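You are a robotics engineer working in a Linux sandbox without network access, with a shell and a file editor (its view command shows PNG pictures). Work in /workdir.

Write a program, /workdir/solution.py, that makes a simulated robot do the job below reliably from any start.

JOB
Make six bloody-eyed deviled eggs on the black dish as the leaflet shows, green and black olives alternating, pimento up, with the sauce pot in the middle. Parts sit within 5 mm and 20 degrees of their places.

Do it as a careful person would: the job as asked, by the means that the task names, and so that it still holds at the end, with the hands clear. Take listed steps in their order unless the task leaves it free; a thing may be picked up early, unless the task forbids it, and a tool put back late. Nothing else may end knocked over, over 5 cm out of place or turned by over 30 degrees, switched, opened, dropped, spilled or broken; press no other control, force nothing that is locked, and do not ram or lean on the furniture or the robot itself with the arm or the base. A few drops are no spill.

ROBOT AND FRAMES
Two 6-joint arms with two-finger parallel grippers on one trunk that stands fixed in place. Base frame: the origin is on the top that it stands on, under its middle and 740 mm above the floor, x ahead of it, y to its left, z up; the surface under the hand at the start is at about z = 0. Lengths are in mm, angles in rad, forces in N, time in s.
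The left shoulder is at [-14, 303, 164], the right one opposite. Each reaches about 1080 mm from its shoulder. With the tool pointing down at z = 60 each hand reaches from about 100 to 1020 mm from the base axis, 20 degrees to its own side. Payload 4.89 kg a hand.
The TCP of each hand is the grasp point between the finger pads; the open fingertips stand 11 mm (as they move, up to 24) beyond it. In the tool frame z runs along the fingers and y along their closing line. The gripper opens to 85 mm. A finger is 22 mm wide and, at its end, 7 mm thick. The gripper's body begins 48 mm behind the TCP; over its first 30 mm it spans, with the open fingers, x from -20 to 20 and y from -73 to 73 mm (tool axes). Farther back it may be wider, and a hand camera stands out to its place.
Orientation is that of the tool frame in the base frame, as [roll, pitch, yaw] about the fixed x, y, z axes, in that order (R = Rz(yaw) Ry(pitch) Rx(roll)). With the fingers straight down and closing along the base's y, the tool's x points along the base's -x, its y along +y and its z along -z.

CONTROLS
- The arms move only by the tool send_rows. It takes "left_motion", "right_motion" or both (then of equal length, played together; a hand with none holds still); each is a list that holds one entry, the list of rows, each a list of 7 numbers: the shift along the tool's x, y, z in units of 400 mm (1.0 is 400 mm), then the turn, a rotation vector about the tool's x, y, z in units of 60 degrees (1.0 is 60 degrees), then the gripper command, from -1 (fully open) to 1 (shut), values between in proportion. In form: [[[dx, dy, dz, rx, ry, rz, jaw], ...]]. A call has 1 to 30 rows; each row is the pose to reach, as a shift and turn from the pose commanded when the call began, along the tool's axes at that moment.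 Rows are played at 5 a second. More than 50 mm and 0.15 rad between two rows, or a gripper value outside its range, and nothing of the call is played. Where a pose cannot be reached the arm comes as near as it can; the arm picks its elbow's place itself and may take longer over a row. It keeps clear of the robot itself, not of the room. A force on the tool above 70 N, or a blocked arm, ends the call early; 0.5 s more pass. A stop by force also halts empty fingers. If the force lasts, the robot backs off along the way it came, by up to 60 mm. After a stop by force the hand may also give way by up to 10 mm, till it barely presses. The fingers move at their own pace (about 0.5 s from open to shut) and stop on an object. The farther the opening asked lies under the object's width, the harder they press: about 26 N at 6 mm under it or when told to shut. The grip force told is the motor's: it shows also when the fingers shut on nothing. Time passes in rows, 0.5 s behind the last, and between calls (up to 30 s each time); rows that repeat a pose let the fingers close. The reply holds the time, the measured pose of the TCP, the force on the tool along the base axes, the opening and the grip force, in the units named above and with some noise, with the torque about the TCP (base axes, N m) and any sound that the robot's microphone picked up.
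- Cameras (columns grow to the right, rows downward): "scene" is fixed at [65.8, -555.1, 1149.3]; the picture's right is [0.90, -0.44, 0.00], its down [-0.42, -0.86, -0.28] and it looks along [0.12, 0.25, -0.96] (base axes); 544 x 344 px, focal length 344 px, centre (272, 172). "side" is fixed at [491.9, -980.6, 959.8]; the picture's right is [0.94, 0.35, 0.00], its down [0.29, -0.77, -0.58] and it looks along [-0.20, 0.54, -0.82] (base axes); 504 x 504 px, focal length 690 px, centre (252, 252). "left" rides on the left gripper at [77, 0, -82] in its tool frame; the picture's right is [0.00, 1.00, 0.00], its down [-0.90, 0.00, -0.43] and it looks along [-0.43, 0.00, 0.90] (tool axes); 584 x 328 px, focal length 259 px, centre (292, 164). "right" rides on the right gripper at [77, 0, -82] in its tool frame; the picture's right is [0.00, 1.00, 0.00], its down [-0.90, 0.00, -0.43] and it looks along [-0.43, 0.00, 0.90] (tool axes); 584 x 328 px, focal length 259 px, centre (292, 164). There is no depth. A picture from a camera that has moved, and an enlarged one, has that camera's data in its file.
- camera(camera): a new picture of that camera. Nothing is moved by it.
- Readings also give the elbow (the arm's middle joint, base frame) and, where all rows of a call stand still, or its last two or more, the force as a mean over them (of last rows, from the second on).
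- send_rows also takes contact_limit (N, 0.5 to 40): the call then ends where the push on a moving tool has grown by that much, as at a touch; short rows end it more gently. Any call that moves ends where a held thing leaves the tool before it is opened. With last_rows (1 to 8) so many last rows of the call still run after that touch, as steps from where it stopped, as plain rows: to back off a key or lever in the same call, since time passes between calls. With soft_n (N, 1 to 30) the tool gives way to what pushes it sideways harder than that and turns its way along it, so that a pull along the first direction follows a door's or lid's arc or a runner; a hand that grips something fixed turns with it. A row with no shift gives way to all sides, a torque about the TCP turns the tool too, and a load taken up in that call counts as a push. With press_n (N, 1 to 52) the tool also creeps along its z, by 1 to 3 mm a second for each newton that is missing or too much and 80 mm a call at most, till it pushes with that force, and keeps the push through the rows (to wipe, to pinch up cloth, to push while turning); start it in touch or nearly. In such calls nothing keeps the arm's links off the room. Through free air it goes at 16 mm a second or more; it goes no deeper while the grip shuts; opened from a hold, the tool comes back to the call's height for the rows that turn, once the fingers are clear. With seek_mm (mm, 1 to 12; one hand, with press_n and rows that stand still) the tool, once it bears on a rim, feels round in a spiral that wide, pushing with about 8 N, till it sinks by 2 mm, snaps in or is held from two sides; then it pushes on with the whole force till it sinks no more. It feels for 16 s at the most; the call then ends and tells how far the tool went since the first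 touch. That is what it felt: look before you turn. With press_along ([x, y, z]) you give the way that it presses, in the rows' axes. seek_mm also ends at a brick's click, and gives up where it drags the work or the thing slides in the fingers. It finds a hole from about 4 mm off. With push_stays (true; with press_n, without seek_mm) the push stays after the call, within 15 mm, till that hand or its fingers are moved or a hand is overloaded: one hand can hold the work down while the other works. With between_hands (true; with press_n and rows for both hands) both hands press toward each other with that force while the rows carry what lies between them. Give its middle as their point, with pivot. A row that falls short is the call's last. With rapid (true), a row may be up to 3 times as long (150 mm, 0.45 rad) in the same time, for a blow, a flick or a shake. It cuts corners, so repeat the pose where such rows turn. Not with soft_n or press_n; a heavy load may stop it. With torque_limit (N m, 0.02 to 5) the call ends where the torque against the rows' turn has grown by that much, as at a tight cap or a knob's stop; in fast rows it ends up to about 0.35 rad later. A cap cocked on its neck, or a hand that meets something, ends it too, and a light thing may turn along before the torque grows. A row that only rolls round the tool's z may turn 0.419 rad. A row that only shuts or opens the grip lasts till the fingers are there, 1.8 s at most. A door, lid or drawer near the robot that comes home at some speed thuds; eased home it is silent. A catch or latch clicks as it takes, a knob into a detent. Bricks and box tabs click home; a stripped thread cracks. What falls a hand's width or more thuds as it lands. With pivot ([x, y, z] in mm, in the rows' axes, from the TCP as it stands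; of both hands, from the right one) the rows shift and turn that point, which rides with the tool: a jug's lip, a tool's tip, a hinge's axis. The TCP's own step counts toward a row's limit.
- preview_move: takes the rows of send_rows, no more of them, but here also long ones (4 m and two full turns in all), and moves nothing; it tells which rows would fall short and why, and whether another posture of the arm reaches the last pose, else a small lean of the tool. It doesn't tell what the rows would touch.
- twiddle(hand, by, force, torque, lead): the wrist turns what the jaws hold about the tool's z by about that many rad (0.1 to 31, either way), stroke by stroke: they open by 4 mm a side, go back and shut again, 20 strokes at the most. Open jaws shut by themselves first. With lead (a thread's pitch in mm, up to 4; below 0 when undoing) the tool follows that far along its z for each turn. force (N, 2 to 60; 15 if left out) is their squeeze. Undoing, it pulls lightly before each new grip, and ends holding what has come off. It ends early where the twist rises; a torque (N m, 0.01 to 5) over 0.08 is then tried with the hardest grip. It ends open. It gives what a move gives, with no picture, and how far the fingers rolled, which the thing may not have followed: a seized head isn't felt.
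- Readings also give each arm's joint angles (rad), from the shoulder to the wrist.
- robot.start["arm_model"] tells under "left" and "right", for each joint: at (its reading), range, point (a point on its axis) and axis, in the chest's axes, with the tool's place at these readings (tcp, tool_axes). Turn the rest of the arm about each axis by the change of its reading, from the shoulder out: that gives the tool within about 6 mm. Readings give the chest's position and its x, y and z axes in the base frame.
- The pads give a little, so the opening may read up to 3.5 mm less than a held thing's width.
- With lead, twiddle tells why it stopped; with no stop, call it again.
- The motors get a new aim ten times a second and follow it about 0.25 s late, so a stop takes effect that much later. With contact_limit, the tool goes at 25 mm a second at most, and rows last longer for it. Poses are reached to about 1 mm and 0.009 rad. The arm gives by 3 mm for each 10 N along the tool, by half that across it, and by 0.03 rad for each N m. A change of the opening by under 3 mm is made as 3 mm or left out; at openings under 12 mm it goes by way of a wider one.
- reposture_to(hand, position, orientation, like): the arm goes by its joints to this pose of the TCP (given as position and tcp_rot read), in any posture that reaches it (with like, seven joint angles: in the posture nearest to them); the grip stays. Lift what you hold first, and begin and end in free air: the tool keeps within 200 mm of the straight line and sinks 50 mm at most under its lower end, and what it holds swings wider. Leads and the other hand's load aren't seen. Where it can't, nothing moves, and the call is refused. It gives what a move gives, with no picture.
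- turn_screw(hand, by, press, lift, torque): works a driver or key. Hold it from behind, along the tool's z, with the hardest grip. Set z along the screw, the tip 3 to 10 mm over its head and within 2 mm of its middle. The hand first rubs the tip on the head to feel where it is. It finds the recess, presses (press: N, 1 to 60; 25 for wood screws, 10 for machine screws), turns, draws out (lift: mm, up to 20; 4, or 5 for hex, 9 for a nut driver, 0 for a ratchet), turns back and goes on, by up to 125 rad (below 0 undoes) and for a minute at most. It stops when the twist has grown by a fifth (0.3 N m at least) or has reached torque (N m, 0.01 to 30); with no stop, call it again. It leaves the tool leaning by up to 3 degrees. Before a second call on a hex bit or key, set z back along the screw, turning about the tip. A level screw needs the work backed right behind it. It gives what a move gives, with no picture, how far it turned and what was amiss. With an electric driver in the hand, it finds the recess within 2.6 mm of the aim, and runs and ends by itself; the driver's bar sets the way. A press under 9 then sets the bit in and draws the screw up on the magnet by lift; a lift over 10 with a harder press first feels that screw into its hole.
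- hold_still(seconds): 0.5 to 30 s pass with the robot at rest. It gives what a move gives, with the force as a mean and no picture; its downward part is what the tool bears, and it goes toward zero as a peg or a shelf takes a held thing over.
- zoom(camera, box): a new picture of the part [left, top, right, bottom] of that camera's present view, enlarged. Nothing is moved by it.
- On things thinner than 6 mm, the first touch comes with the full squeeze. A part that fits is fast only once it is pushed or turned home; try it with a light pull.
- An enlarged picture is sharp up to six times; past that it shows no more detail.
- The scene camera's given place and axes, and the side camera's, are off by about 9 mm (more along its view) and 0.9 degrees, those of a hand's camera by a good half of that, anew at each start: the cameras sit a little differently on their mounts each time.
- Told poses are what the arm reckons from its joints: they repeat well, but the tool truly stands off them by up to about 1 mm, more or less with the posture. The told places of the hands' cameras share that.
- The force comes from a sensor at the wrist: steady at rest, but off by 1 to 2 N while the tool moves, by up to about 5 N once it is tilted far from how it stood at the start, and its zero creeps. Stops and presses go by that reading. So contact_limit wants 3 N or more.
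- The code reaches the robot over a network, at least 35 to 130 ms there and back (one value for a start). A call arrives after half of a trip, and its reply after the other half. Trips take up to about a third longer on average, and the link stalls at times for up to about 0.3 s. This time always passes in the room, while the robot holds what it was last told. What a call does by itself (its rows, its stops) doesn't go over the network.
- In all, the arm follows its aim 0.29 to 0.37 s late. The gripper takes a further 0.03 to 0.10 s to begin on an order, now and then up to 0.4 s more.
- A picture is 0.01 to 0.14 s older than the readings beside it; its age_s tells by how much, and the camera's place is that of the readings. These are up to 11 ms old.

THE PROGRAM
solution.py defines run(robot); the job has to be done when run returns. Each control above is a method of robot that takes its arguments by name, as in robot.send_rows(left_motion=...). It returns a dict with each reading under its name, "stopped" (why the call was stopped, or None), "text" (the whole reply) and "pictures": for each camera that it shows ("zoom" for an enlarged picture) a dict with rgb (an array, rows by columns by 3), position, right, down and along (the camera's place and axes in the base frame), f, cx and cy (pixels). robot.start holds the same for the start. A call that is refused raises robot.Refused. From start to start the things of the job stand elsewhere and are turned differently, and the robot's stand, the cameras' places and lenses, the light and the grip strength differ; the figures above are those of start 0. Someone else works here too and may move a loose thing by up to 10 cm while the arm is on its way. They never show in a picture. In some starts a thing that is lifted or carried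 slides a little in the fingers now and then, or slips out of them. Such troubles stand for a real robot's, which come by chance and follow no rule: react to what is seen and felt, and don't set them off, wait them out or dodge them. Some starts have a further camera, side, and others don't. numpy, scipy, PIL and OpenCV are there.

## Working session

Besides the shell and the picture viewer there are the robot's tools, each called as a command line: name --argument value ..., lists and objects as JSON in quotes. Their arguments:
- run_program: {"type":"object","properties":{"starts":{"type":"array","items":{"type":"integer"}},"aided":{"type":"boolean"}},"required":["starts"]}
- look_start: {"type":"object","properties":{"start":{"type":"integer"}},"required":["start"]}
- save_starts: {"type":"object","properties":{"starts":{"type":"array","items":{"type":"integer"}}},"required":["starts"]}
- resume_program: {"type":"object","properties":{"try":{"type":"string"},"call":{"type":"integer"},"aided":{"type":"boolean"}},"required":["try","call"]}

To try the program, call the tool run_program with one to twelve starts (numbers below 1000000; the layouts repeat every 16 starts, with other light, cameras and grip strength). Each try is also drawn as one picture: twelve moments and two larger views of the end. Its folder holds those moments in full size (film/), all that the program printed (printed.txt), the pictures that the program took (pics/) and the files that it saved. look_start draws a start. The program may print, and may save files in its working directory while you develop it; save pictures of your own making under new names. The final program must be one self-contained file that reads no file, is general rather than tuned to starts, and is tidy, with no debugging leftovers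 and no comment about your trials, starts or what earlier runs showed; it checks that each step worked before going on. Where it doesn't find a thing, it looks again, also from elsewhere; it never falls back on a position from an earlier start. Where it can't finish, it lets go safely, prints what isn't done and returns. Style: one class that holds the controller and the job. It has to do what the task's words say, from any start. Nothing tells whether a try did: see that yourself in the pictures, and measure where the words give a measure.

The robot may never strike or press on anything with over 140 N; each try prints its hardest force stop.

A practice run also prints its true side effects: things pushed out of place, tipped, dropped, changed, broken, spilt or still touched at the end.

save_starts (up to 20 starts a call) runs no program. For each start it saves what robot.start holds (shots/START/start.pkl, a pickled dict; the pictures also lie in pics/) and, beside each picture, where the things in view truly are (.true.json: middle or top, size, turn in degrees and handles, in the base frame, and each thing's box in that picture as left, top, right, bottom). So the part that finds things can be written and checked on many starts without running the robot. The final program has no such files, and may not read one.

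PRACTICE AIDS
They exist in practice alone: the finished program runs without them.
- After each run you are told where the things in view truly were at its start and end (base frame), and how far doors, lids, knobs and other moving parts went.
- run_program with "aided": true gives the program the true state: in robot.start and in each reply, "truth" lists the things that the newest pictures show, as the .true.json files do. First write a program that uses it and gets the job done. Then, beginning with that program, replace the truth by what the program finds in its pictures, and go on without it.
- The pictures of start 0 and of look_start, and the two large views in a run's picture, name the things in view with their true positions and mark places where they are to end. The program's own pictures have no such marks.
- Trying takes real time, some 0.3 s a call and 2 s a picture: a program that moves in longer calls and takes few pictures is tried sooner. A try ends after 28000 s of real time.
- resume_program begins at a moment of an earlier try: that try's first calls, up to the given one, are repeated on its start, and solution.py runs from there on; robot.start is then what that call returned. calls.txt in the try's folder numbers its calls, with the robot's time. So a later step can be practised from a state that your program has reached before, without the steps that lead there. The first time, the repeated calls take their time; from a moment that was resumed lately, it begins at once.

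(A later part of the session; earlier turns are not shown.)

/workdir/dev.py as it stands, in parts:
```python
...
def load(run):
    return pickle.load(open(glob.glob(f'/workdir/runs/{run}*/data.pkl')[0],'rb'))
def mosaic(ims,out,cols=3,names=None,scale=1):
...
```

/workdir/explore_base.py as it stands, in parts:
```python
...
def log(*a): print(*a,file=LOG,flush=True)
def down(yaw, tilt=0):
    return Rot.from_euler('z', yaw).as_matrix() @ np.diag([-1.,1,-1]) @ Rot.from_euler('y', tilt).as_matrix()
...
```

```bash
mkdir -p /workdir/src; cd /workdir; cat > src/a_head.py <<'EOF'
"""Six bloody-eyed deviled eggs on the black dish, made with the right hand.

Lengths are in mm and angles in rad. A pose is a 4 x 4 matrix in the base frame. The frame of a
part lies in the middle of its top face, z up; that of an egg has x along its long axis.
"""
import functools
import itertools
from collections import namedtuple
from types import SimpleNamespace

import cv2
import numpy as np
from scipy import ndimage
from scipy.optimize import least_squares
from scipy.spatial import cKDTree
from scipy.spatial.transform import Rotation

UP = np.array([0.0, 0.0, 1.0])


# ---------------------------------------------------------------------------- poses

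def pose(position=(0, 0, 0), rotation=None):
    result = np.eye(4)
    result[:3, 3] = position
    if rotation is not None:
        result[:3, :3] = rotation
    return result


def shift(x=0.0, y=0.0, z=0.0):
    return pose((x, y, z))


def turn(x=0.0, y=0.0, z=0.0):
    return twist((0, 0, 0, x, y, z))


def twist(six):
    """The pose of a shift and a rotation vector."""
    return pose(six[:3], cv2.Rodrigues(np.array(six[3:], float))[0])


def untwist(frame):
    return np.r_[frame[:3, 3], Rotation.from_matrix(frame[:3, :3]).as_rotvec()]


def inverse(frame):
    return pose(-frame[:3, 3] @ frame[:3, :3], frame[:3, :3].T)


def carry(frame, points):
    return np.asarray(points, float) @ frame[:3, :3].T + frame[:3, 3]


def unit(vectors):
    return vectors / np.linalg.norm(vectors, axis=-1, keepdims=True)


def heading(frame):
    return np.arctan2(frame[1, 0], frame[0, 0])


def slant(frame):
    """The angle between a frame's z and the vertical."""
    return np.arccos(np.clip(frame[2, 2], -1, 1))


def gap(a, b):
    """The level distance between two poses."""
    return np.linalg.norm(a[:2, 3] - b[:2, 3])


def downward(yaw, lean):
    """A tool that points down. At yaw 0 its camera is on the -x side; a lean lifts that side."""
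    return turn(z=yaw) @ turn(y=np.pi + lean)


def ramp(values, low, high):
    return np.clip((values - low) / (high - low), 0, 1)
EOF
cat > src/b_vision.py <<'EOF'


# ---------------------------------------------------------------------------- pictures

def make_view(picture, tool, hidden):
    """A hand camera's picture. hidden: convex bodies in the tool frame that block the sight."""
    told = pose(picture["position"], np.c_[picture["right"], picture["down"], picture["along"]])
    rgb = np.asarray(picture["rgb"], np.uint8)
    red, green, blue = cv2.split(np.log(cv2.GaussianBlur(rgb.astype(np.float32), (0, 0), 0.6) + 10))
    return SimpleNamespace(
        rgb=rgb, told=told, camera=told, tool=tool, hidden=hidden, f=picture["f"], free=None,
        centre=np.array([picture["cx"], picture["cy"]]) - 0.5,
        red=red - green, yellow=green - blue, light=(red + green + blue) / 3)


def mount_view(view, mount):
    """Corrects the camera's place by its mounting error and marks the pixels that see the room."""
    view.camera = view.told @ mount
    view.free = np.ones(view.light.shape, np.float32)
    for body in view.hidden:
        corners = np.round(project(view, carry(view.tool, body))).astype(np.int32)
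        cv2.fillConvexPoly(view.free, cv2.convexHull(corners), 0)
    return view


def project(view, points):
    local = carry(inverse(view.camera), points)
    return local[..., :2] / np.maximum(local[..., 2:], 1) * view.f + view.centre


def sight_line(view, pixel):
    return view.camera[:3, :3] @ unit(np.r_[(pixel - view.centre) / view.f, 1])


def sample(image, pixels, border=cv2.BORDER_REPLICATE):
    flat = np.clip(pixels, -9999, 9999).astype(np.float32).reshape(len(pixels), -1, 2)
    values = cv2.remap(image, flat, None, cv2.INTER_LINEAR, borderMode=border)
    return values.reshape(pixels.shape[:-1] + image.shape[2:])


def visible(view, pixels):
    return sample(view.free, pixels, cv2.BORDER_CONSTANT) > 0.99


# An outline is an edge of a thing: its points, its outward normals, the colour channel that shows
# it, the sign of the step outwards (0: either), and the slopes of the line of sight towards the
# normal between which it can be seen.
Outline = namedtuple("Outline", "points normals channel sign slopes")


def ring(a, b, z, channel, sign=0, slopes=(-9, 9), count=48):
    angles = np.linspace(0, 2 * np.pi, count, endpoint=False)
    cos, sin = np.cos(angles), np.sin(angles)
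    return Outline(np.c_[a * cos, b * sin, np.full(count, z)],
                   unit(np.c_[b * cos, a * sin, np.zeros(count)]), channel, sign, slopes)


def moved(outlines, frame):
    return [line._replace(points=carry(frame, line.points), normals=line.normals @ frame[:3, :3].T)
            for line in outlines]


LEAST_STEP = {"light": 0.05, "red": 0.08, "yellow": 0.1}


def trace(view, line, frame, reach):
    """Seeks the picture's edge near each point of an outline that is in sight.

    Gives for each point: itself, the way across the edge, how far that way the edge lies, whether
    there is one, and the size of a pixel there.
    """
    points, normals = carry(frame, line.points), line.normals @ frame[:3, :3].T
    back = view.camera[:3, 3] - points
    rise = back @ frame[:3, 2]
    slope = np.sum(back * normals, axis=1) / np.maximum(rise, 1e-6)
    seen = (rise > 0.15 * np.linalg.norm(back, axis=1)) & (slope > line.slopes[0])
    seen &= (slope < line.slopes[1]) & visible(view, project(view, points))
    if not seen.any():
        return np.zeros((0, 11))
    along = np.cross(frame[:3, 2], normals[seen])
    across = unit(np.cross(along, back[seen]))
    pixel = max(np.mean(-back[seen] @ view.camera[:3, 2]) / view.f, 0.15)
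    reach = max(reach, 1.5 * pixel)
    steps = np.arange(-int(reach / pixel) - 4, int(reach / pixel) + 5) * pixel
    comb = (points[seen, None, None] + steps[:, None, None] * across[:, None, None]
            + np.array([-1.5, 0, 1.5])[:, None] * pixel * along[:, None, None])
    profile = sample(getattr(view, line.channel), project(view, comb)).mean(axis=2)
    step = 3.5 * ndimage.gaussian_filter1d(profile, 1.1, axis=1, order=1, mode="nearest")
    step = line.sign * step if line.sign else np.abs(step)
    before, here, after = step[:, 2:-4], step[:, 3:-3], step[:, 4:-2]
    peak = (here >= before) & (here > after) & (here > LEAST_STEP[line.channel])
    merit = peak * np.sqrt(np.abs(here)) * np.exp(-(steps[3:-3] / reach) ** 2)
    best = np.arange(len(merit)), merit.argmax(axis=1)
    bend = np.maximum(2 * here[best] - before[best] - after[best], 1e-6)
    offset = steps[3:-3][best[1]] + pixel * np.clip((after - before)[best] / (2 * bend), -1, 1)
    return np.c_[line.points[seen], across, np.zeros((len(offset), 2)), offset, peak[best],
                 np.full(len(offset), pixel)]


def agreement(edges):
    """The share of traced points whose edge lies where the outline says."""
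    if len(edges) < 12:
        return 0.0
    return np.mean((edges[:, 9] > 0) & (np.abs(edges[:, 8]) < 0.35 + 0.6 * edges[:, 10]))


def trace_all(views, outlines, frame, reach):
    return np.vstack([trace(view, line, frame, reach) for view in views for line in outlines])


def fit(views, outlines, start, slack, reaches=(4, 3, 2, 1.2, 1)):
    """Moves a thing from start till its outlines lie on the pictures' edges.

    slack: how far it may plausibly be off along and about its own axes.
    Gives the pose and the agreement there.
    """
    frame, stiffness = start, np.diag(1 / np.square(slack))
    for reach in reaches:
        edges = trace_all(views, outlines, frame, reach)
        edges = edges[edges[:, 9] > 0]
        points, across = edges[:, :3], edges[:, 3:6]
        goal = np.sum(carry(frame, points) * across, axis=1) + edges[:, 8]
        for tolerance in (reach, 0.6 * reach, 0.35 * reach, 0.25 * reach):
            error = goal - np.sum(carry(frame, points) * across, axis=1)
            local = across @ frame[:3, :3]
            slopes = np.c_[local, np.cross(points, local)]
            weights = 2 / (1 + (error / np.maximum(tolerance, edges[:, 10])) ** 2) ** 2
            strain = untwist(inverse(frame) @ start)
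            frame = frame @ twist(np.linalg.solve(
                slopes.T * weights @ slopes + stiffness,
                slopes.T @ (weights * error) + stiffness @ strain))
    return frame, agreement(trace_all(views, outlines, frame, 1.5))
EOF
cat > t_model.py <<'EOF'
exec(open('src/a_head.py').read()+open('src/b_vision.py').read())
from dev import load,mosaic,pickle
np.set_printoptions(precision=2,suppress=True,linewidth=200)
cals=pickle.load(open('cals.pkl','rb'))
def box(x,y,z): return np.array(list(itertools.product(x,y,z)),float)
FING=[b*[1,s,1] for s in (1,-1) for b in (box((-12,12),(41,52),(-28,12)),box((-18,18),(36,75),(-50,-18)))]
def V(p,s): return mount_view(make_view(p,pose(*p['tool']),FING),twist(cals[s]))
def refine(cases,build,par,slack,rounds=4):
    par=np.array(par,float)
    for it in range(rounds):
        L=build(par); A=[];b=[]; sc=[]
        for c in cases:
            T,score=fit(c['views'],L,c['T'],slack); c['fit']=T; sc.append(score)
            J=[];e=[];G=[]
            for i,line in enumerate(L):
                for v in c['views']:
                    E=trace(v,line,T,1.2); E=E[E[:,9]>0]
                    if not len(E): continue
                    idx=[np.abs(line.points-p).sum(1).argmin() for p in E[:,:3]]
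                    loc=E[:,3:6]@T[:3,:3]; w=1/(1+(E[:,8]/.4)**2)
                    g=np.array([((build(par+np.eye(len(par))[k])[i].points-line.points)[idx]*loc).sum(1) for k in range(len(par))]).T
                    J.append(np.c_[loc,np.cross(E[:,:3],loc)]*w[:,None]); e.append(E[:,8]*w); G.append(g*w[:,None])
            J=np.vstack(J+[np.diag(.5/np.array(slack))]); e=np.concatenate(e+[np.zeros(6)]); G=np.vstack(G+[np.zeros((6,len(par)))])
            Pm=lambda M: M-J@np.linalg.lstsq(J,M,rcond=None)[0]
            A.append(Pm(G)); b.append(Pm(e))
        A=np.vstack(A+[np.eye(len(par))*.3]); b=np.concatenate(b+[np.zeros(len(par))])
        par+=np.linalg.lstsq(A,b,rcond=None)[0]
    d=np.array([untwist(inverse(c['T'])@c['fit']) for c in cases]); d[:,3:]*=57.3
    print(' par',par,'\n score',np.percentile(sc,[0,10,50,100]),'dev mean',d.mean(0),'std',d.std(0),'max',np.abs(d).max(0))
    return par
if __name__=='__main__':
    C={k:[] for k in ('egg','yolk','olive','dish')}
    for s in range(8):
        D=load('007_start%d'%s); d=D['pics']; T=D['extra']; vs={k:V(p,s) for k,p in d.items() if k[0]!='s'}
        P=lambda t: shift(*t['centre'][:2],t['foot_top_z'][1])@turn(z=np.radians(t['yaw']))
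        for k,t in enumerate(t for t in T if 'egg half' in t['name']):
            if 'egg%da'%k in d and t['tilt']==0 and t['centre'][2] in (10,19): C['egg'].append(dict(views=[vs['egg%da'%k],vs['egg%db'%k]],T=P(t)))
        for t in T:
            if 'olive' in t['name']: C['olive'].append(dict(views=[vs[k] for k in ('c0','c1','c3','c4','green','black')],T=P(t)))
            if 'yolk' in t['name']: C['yolk'].append(dict(views=[vs[k] for k in ('c0','c1','c2','c3','c4','c5','yolk')],T=P(t)))
        C['dish'].append(dict(views=[vs['dish0'],vs['dish1']],T=P(T[0])))
    print('egg'); refine(C['egg'],lambda p:[ring(p[0],p[1],0,'red',1),ring(p[2],p[3],0,'red',-1,(-9,.1)),ring(p[4],p[4],0,'light'),ring(p[5],p[5],p[6],'light',0,(-9,.4))],[24.3,18.4,27,20.7,14,8,-10],[5,5,5,.3,.3,.3])
    print('yolk'); refine(C['yolk'][::2],lambda p:[ring(p[0],p[0],0,'light'),ring(p[1],p[1],p[2],'light',0,(-9,.2)),ring(p[3],p[3],0,'light')],[10.3,8.2,-6,12.8],[5,5,5,.3,.3,.01])
    print('olive'); refine(C['olive'][::2],lambda p:[ring(p[0],p[0],0,'red',-1,count=24),ring(p[1],p[1],p[2],'light')],[4.15,8.7,0],[5,5,5,.3,.3,.01])
    def dish(p):
        L=[ring(p[0],p[0],0,'light',0,(-9,0),96),ring(p[1],p[1],p[2],'light',0,(.1,9),96),ring(p[3],p[3],0,'light'),ring(p[4],p[4],p[5],'light',0,(-9,0))]
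        for k in range(6): L+=moved([ring(p[7],p[8],0,'light',count=32),ring(p[9],p[10],p[11],'light',0,(-9,.7),24)],turn(z=k*np.pi/3)@shift(p[6]))
        return L
    print('dish'); refine(C['dish'],dish,[108.5,109,-12,21,20,-7,68,25,19.3,16.5,12.5,-7],[5,5,5,.001,.001,.3])
EOF
time python3 t_model.py
```

```text
egg
 par [24.61 18.25 26.99 20.53 14.04  8.45 -8.5 ] 
 score [0.88 0.88 0.93 0.99] dev mean [ 0.13 -0.08 -0.55 -0.01  0.04 -0.1 ] std [0.52 0.75 0.75 0.66 0.53 0.51] max [1.07 1.57 1.69 1.39 1.01 1.06]
yolk
 par [10.35  8.11 -4.44 12.98] 
 score [0.79 0.84 0.88 0.91] dev mean [ 0.16  0.35 -0.58 -1.42  0.25 -0.  ] std [0.81 0.7  0.4  0.47 0.47 0.  ] max [1.52 1.83 1.29 2.32 1.07 0.  ]
olive
 par [ 4.15  8.83 -0.49] 
 score [0.78 0.84 0.91 0.95] dev mean [ 0.   -0.01 -0.19  1.26 -0.35 -0.  ] std [0.6  0.65 0.51 2.6  2.5  0.01] max [1.   1.46 1.17 6.94 6.21 0.02]
dish
 par [108.63 109.   -12.    21.39  18.93  -6.33  68.    25.21  19.27  16.51  12.64  -7.02] 
 score [0.91 0.92 0.93 0.95] dev mean [-0.    0.14 -0.81 -0.01  0.   -0.04] std [0.67 0.47 0.33 0.02 0.01 0.35] max [1.12 0.78 1.12 0.04 0.02 0.58]
real	0m32.012s
user	0m34.667s
sys	0m0.970s
```

```bash
cd /workdir; python3 - <<'EOF'
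s=open('src/b_vision.py').read()
s=s.replace('''    return SimpleNamespace(
        rgb=rgb, told=told, camera=told, tool=tool, hidden=hidden, f=picture["f"], free=None,
        centre=np.array([picture["cx"], picture["cy"]]) - 0.5,
        red=red - green, yellow=green - blue, light=(red + green + blue) / 3)
''','''    red, yellow, light = red - green, green - blue, (red + green + blue) / 3
    return SimpleNamespace(
        rgb=rgb, told=told, camera=told, tool=tool, hidden=hidden, free=None, f=picture["f"],
        centre=np.array([picture["cx"], picture["cy"]]) - 0.5, red=red, yellow=yellow, light=light,
        pink=np.clip(red, -0.05, 0.6), crimson=np.clip(red - 0.6 * yellow, -0.1, 0.5),
        amber=np.clip(yellow + np.minimum(red, 0.1) - 2 * np.maximum(red - 0.25, 0), 0.2, 1),
        dark=2 * np.clip(red, -0.2, 0) - light)
''')
s=s.replace('''np.c_[line.points[seen], across, np.zeros((len(offset), 2)), offset, peak[best],
                 np.full(len(offset), pixel)]''','''np.c_[line.points[seen], across, offset, peak[best], np.full(len(offset), pixel)]''')
s=s.replace('(0, 11)','(0, 9)').replace('edges[:, 8]','edges[:, 6]').replace('edges[:, 9]','edges[:, 7]').replace('edges[:, 10]','edges[:, 8]')
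s+='''

# A pattern is a thing's colour seen from above: the channel, the half axes of ovals on which it is
# high and of those on which it is low, the least contrast between them, and the cell of the search.
Pattern = namedtuple("Pattern", "channel high low least cell")


def oval(a, b, count=32):
    return ring(a, b, 0, None, count=count).points


def contrast(view, pattern, frame):
    """How well a pattern shows at a pose; None where most of it is out of sight."""
    levels = []
    for size in pattern.high + pattern.low:
        pixels = project(view, carry(frame, oval(*size)))
        seen = visible(view, pixels)
        if seen.mean() < 0.55:
            return None
        values = sample(getattr(view, pattern.channel), pixels)[seen]
        levels.append(np.percentile(values, 30 if size in pattern.high else 70))
    return min(levels[:len(pattern.high)]) - max(levels[len(pattern.high):])


def plan_view(view, channel, low, high, z, cell):
    """A channel laid out on the level plane at z, with the points that its cells stand for."""
    x, y = np.meshgrid(*(np.arange(a, b, cell) for a, b in zip(low, high)), indexing="ij")
    points = np.dstack([x, y, np.full_like(x, z)])
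    pixels = project(view, points)
    return sample(getattr(view, channel), pixels), visible(view, pixels), points


def spot(view, pattern, z, middle, radius):
    """The places within radius of middle where one picture shows a pattern: [(contrast, pose)]."""
    half = int(max(max(pattern.low)) / pattern.cell) + 2
    margin = radius + half * pattern.cell
    under = view.camera[:2, 3] + 0.5 * view.camera[:2, 2] * view.camera[2, 3]
    low = np.maximum(np.subtract(middle, margin), under - 1.4 * view.camera[2, 3])
    high = np.minimum(np.add(middle, margin), under + 1.4 * view.camera[2, 3])
    if np.any(high - low < 2 * half * pattern.cell):
        return []
    image, seen, points = plan_view(view, pattern.channel, low, high, z, pattern.cell)
    if not seen.any():
        return []
    image[~seen] = np.median(image[seen])

    def mean_on(size, yaw):
        kernel = np.zeros((2 * half + 1, 2 * half + 1), np.float32)
        cells = np.round(carry(turn(z=yaw), oval(*size, 96))[:, :2] / pattern.cell).astype(int)
        np.add.at(kernel, tuple((cells + half).T), 1 / 96)
        return cv2.filter2D(image, -1, kernel, borderType=cv2.BORDER_REPLICATE)

    is_round = all(a == b for a, b in pattern.high)
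    yaws = np.arange(1 if is_round else 8) * np.pi / 8
    scores = np.array([np.min([mean_on(size, yaw) for size in pattern.high], axis=0)
                       - np.max([mean_on(size, yaw) for size in pattern.low], axis=0)
                       for yaw in yaws])
    score = cv2.GaussianBlur(scores.max(axis=0), (0, 0), 0.8)
    peaks = score == cv2.dilate(score, np.ones((half, half), np.uint8))
    peaks &= (score > pattern.least) & (np.linalg.norm(points[..., :2] - middle, axis=2) < radius)
    found = []
    for i, j in zip(*np.nonzero(peaks)):
        frame = pose(points[i, j]) @ turn(z=yaws[scores[:, i, j].argmax()])
        found.append((contrast(view, pattern, frame) or 0, frame))
    return [(value, frame) for value, frame in found if value > pattern.least]


def sight(views, pattern, z, middle, radius):
    """The things that show a pattern in two or more pictures, best first: [(weight, pose)].

    Their height comes from where the lines of sight meet.
    """
    spots = [(value, k, frame) for k, view in enumerate(views)
             for value, frame in spot(view, pattern, z, middle, radius)]
    spots.sort(key=lambda entry: -entry[0])
    things = []
    while spots:
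        first = spots[0][2]
        near = [gap(frame, first) < 10 + 2 * pattern.cell for _, _, frame in spots]
        group = {k: (value, frame) for (value, k, frame), close in zip(spots[::-1], near[::-1]) if close}
        spots = [entry for entry, close in zip(spots, near) if not close]
        if len(group) < 2:
            continue
        normal, goal = 1e-3 * np.outer(UP, UP), 1e-3 * z * UP
        for k, (_, frame) in group.items():
            ray = unit(frame[:3, 3] - views[k].camera[:3, 3])
            normal = normal + np.eye(3) - np.outer(ray, ray)
            goal = goal + frame[:3, 3] - ray * (ray @ frame[:3, 3])
        things.append((sum(value for value, _ in group.values()),
                       pose(np.linalg.solve(normal, goal), first[:3, :3])))
    return sorted(things, key=lambda thing: -thing[0])
'''
open('src/b_vision.py','w').write(s)
s=open('t_model.py').read().replace('E[:,8]','E[:,6]').replace('E[:,9]','E[:,7]'); open('t_model.py','w').write(s)
EOF
cat > t_spot.py <<'EOF'
from t_model import *
import time
PAT={'egg half':(Pattern('pink',[(25.8,19.4)],[(19.5,15),(32,26)],0.03,1.5),25,6),
'yolk':(Pattern('amber',[(4,4),(10.5,10.5)],[(20,20)],0.15,1.5),26,6),
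'olive':(Pattern('pink',[(1.5,1.5)],[(7,7),(11,11)],0.1,1.0),18,6),
'pot':(Pattern('crimson',[(6,6),(14,14)],[(27,27)],0.12,2),30,1),
'dish':(Pattern('dark',[(38,38),(98,98)],[(122,122)],0.1,4),15,1)}
for s in range(8):
    D=load('007_start%d'%s); d=D['pics']; vs=[V(p,s) for k,p in d.items() if k[0]=='s']
    print('==',s)
    for n,(pat,z,cnt) in PAT.items():
        t=time.time(); F=sight(vs,pat,z,(330,-250),650)
        T=[t for t in D['extra'] if n in t['name']]
        out=[]
        for w,P in F[:cnt+4]:
            e=min([np.linalg.norm(P[:2,3]-t['centre'][:2]) for t in T]+[99])
            out.append('%.1f:'%w+('e%.0f/z%.0f'%(e,P[2,3]) if e<12 else '(%d,%d,%d)'%tuple(P[:3,3])))
        print('  %-8s %.1fs n=%d'%(n,time.time()-t,len(F)),' '.join(out))
EOF
python3 t_spot.py
```

```text
== 0
  egg half 13.0s n=6 3.1:e1/z27 2.8:e1/z26 2.3:e1/z18 1.4:e0/z26 1.0:e0/z18 0.9:(109,-263,17)
  yolk     2.5s n=19 5.6:e1/z18 5.2:e1/z18 5.2:e1/z17 4.0:(282,-607,17) 3.8:e2/z17 3.6:e2/z17 2.6:(253,71,24) 1.7:(140,-746,13) 1.5:(72,-811,11) 1.5:(147,-866,14)
  olive    6.7s n=132 6.7:e1/z18 6.1:e1/z18 6.0:(368,-482,19) 5.8:e1/z19 5.7:e1/z18 5.5:e2/z20 3.4:(331,-149,25) 3.2:(309,-139,16) 3.1:(340,-125,21) 3.1:(312,-105,19)
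  pot      1.3s n=2 7.7:(465,-472,32) 0.9:(443,73,16)
  dish     0.6s n=1 4.3:e3/z6
== 1
  egg half 14.5s n=6 1.7:e1/z18 1.5:(131,114,19) 1.2:e1/z27 1.0:e1/z18 0.9:e1/z27 0.4:e1/z20
  yolk     2.5s n=24 5.8:e1/z18 5.7:e1/z17 5.5:e1/z17 5.1:e0/z18 4.2:(256,-415,14) 4.0:e1/z17 2.2:(145,-668,14) 1.9:(142,-608,13) 1.8:(68,-552,12) 1.7:(74,-672,11)
  olive    6.6s n=135 7.4:e1/z19 7.0:(344,-291,19) 6.9:e1/z18 5.1:e1/z18 4.8:e1/z20 4.2:e0/z20 2.0:(500,-708,54) 1.9:(178,-52,14) 1.8:(164,-62,15) 1.8:(145,100,16)
  pot      1.3s n=2 7.8:(455,-285,32) 1.6:(441,270,28)
  dish     0.6s n=2 5.8:e3/z9 0.3:(375,-106,2)
== 2
  egg half 14.2s n=5 1.8:e1/z18 1.5:e1/z27 1.0:e1/z26 0.6:e1/z27 0.5:e1/z18
  yolk     2.5s n=24 6.4:e2/z18 6.0:e1/z16 5.8:e1/z18 5.6:(264,-463,18) 5.5:e1/z18 4.3:e1/z17 1.8:(18,-600,12) 1.7:(24,-720,12) 1.7:(20,-660,11) 1.7:(88,-596,13)
  olive    6.7s n=129 7.9:e1/z18 6.7:e1/z18 6.3:(354,-341,19) 6.1:e1/z18 5.4:e2/z20 5.4:e2/z20 2.2:(411,15,11) 2.1:(389,-12,26) 2.1:(522,-80,16) 2.0:(134,-19,15)
  pot      1.3s n=2 7.6:(427,-342,32) 0.9:(390,220,27)
  dish     0.6s n=2 2.9:e4/z12 1.7:e12/z-12
== 3
  egg half 13.6s n=7 1.5:e1/z26 1.4:e1/z19 1.4:e1/z27 1.4:(106,-90,18) 1.2:e2/z19 1.1:e2/z27 0.1:(271,-824,17)
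  yolk     2.3s n=14 6.1:e1/z19 6.1:e1/z18 5.4:(257,-460,18) 5.2:e1/z18 4.1:e2/z18 3.9:e1/z19 1.6:(18,-601,12) 1.5:(88,-598,11) 1.5:(21,-661,10) 1.4:(91,-658,10)
  olive    7.0s n=141 8.7:e1/z19 7.3:e1/z18 7.1:(339,-333,19) 5.6:e1/z20 5.2:e1/z19 4.4:e1/z19 4.0:(324,-15,23) 3.5:(293,-27,22) 2.4:(507,-237,12) 2.0:(449,-758,51)
  pot      1.5s n=2 8.1:(462,-445,32) 1.3:(392,219,28)
  dish     0.9s n=3 3.6:e6/z5 1.7:e11/z-4 0.4:(268,-420,1)
== 4
  egg half 14.7s n=6 3.5:(424,-181,25) 2.9:e1/z26 2.5:e1/z26 1.5:e1/z19 1.1:e1/z18 1.0:e2/z18
  yolk     2.5s n=19 3.9:e1/z17 3.4:e1/z17 3.1:e2/z19 2.7:(200,20,31) 2.6:(148,-667,19) 2.4:e1/z19 2.1:e1/z19 1.6:(21,-801,14) 1.6:(202,19,6) 1.3:(90,-798,12)
  olive    6.5s n=157 4.0:(435,-84,15) 3.6:(442,-164,17) 3.3:(311,-42,22) 3.2:(407,-195,21) 3.1:(426,-205,24) 3.0:(239,-546,20) 2.8:e1/z18 2.8:e2/z22 2.8:e1/z22 2.6:(525,-314,14)
  pot      1.5s n=3 4.8:(317,-590,34) 1.5:(391,23,16) 0.9:(391,22,29)
  dish     0.8s n=2 2.5:(352,-355,-19) 1.9:e5/z-7
== 5
  egg half 14.3s n=6 1.4:e1/z19 1.0:e1/z19 1.0:e1/z18 0.9:e1/z17 0.8:e1/z27 0.6:(390,61,26)
  yolk     2.5s n=31 6.5:e1/z17 5.7:e1/z18 5.0:(245,-451,17) 4.9:e1/z18 4.1:e1/z18 3.8:e1/z18 1.7:(18,-600,10) 1.7:(88,-597,11) 1.6:(24,-720,10) 1.5:(91,-656,10)
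  olive    5.7s n=130 7.5:e1/z18 6.6:(338,-331,19) 6.0:e1/z18 4.2:e1/z18 3.3:e1/z18 3.1:e1/z20 1.8:(519,-95,28) 1.8:(524,-33,20) 1.7:(123,-50,17) 1.6:(137,-42,20)
  pot      1.3s n=2 7.3:(554,-427,32) 0.9:(390,217,31)
  dish     0.6s n=2 4.9:e4/z5 0.4:(353,-156,-1)
== 6
  egg half 13.5s n=6 2.7:(425,-165,26) 2.4:e1/z26 2.3:e1/z26 1.1:e0/z26 0.8:e0/z18 0.8:e0/z25
  yolk     2.5s n=19 5.6:e0/z18 4.4:e1/z18 4.3:e1/z18 4.1:(246,-658,18) 3.9:e0/z18 3.7:e0/z19 3.2:(200,20,25) 1.9:(17,-801,11) 1.7:(90,-857,11) 1.7:(87,-797,11)
  olive    6.0s n=137 4.8:e1/z18 4.4:(340,-539,20) 4.0:e1/z18 3.8:e0/z20 3.6:e1/z21 3.4:e1/z18 2.7:(454,-99,24) 2.6:(444,-148,16) 2.4:(359,-38,21) 2.3:(419,-189,24)
  pot      1.3s n=2 6.1:(419,-580,32) 1.6:(391,19,27)
  dish     0.6s n=1 1.4:e9/z6
== 7
  egg half 14.8s n=5 1.2:e1/z19 1.0:e1/z18 0.9:(282,219,19) 0.8:e1/z26 0.5:e1/z27
  yolk     2.6s n=18 6.4:e1/z18 6.2:e1/z20 5.8:e1/z19 5.2:e1/z20 4.0:e1/z19 3.5:(282,-413,14) 2.4:(138,-546,13) 2.3:(141,-606,14) 2.3:(144,-665,14) 2.0:(283,-413,18)
  olive    5.6s n=123 8.3:e1/z19 8.1:(371,-290,19) 7.7:e1/z19 6.9:e1/z19 6.5:e1/z20 6.0:e1/z21 1.8:(558,-66,13) 1.7:(578,10,18) 1.7:(574,-23,19) 1.7:(498,-709,22)
  pot      1.4s n=2 7.9:(461,-295,33) 1.6:(442,269,26)
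  dish     0.8s n=3 5.6:e4/z6 0.4:(523,-543,15) 0.4:(356,-93,34)
```

```bash
cd /workdir; cat > t_wall.py <<'EOF'
from t_model import *
from PIL import Image
ims=[]
for s in (1,2,4,7):
    D=load('007_start%d'%s); d=D['pics']; vs=[V(p,s) for k,p in d.items() if k[0]=='s']
    st=[];rg=[]
    for v in vs:
        im,seen,P=plan_view(v,'rgb',(-150,-850),(900,400),0,3); im=im.astype(np.float32); im[~seen]=np.nan; st.append(im)
    import warnings; warnings.simplefilter('ignore')
    m=np.nan_to_num(np.nanmedian(st,0)).astype(np.uint8)
    for x in range(0,900,100): m[int((x+150)/3),::6]=(255,0,255)
    ims.append(m[::-1,::-1])
mosaic(ims,'view/a.png',4,scale=1.08)
EOF
python3 t_wall.py
```

```text
(no output)
```

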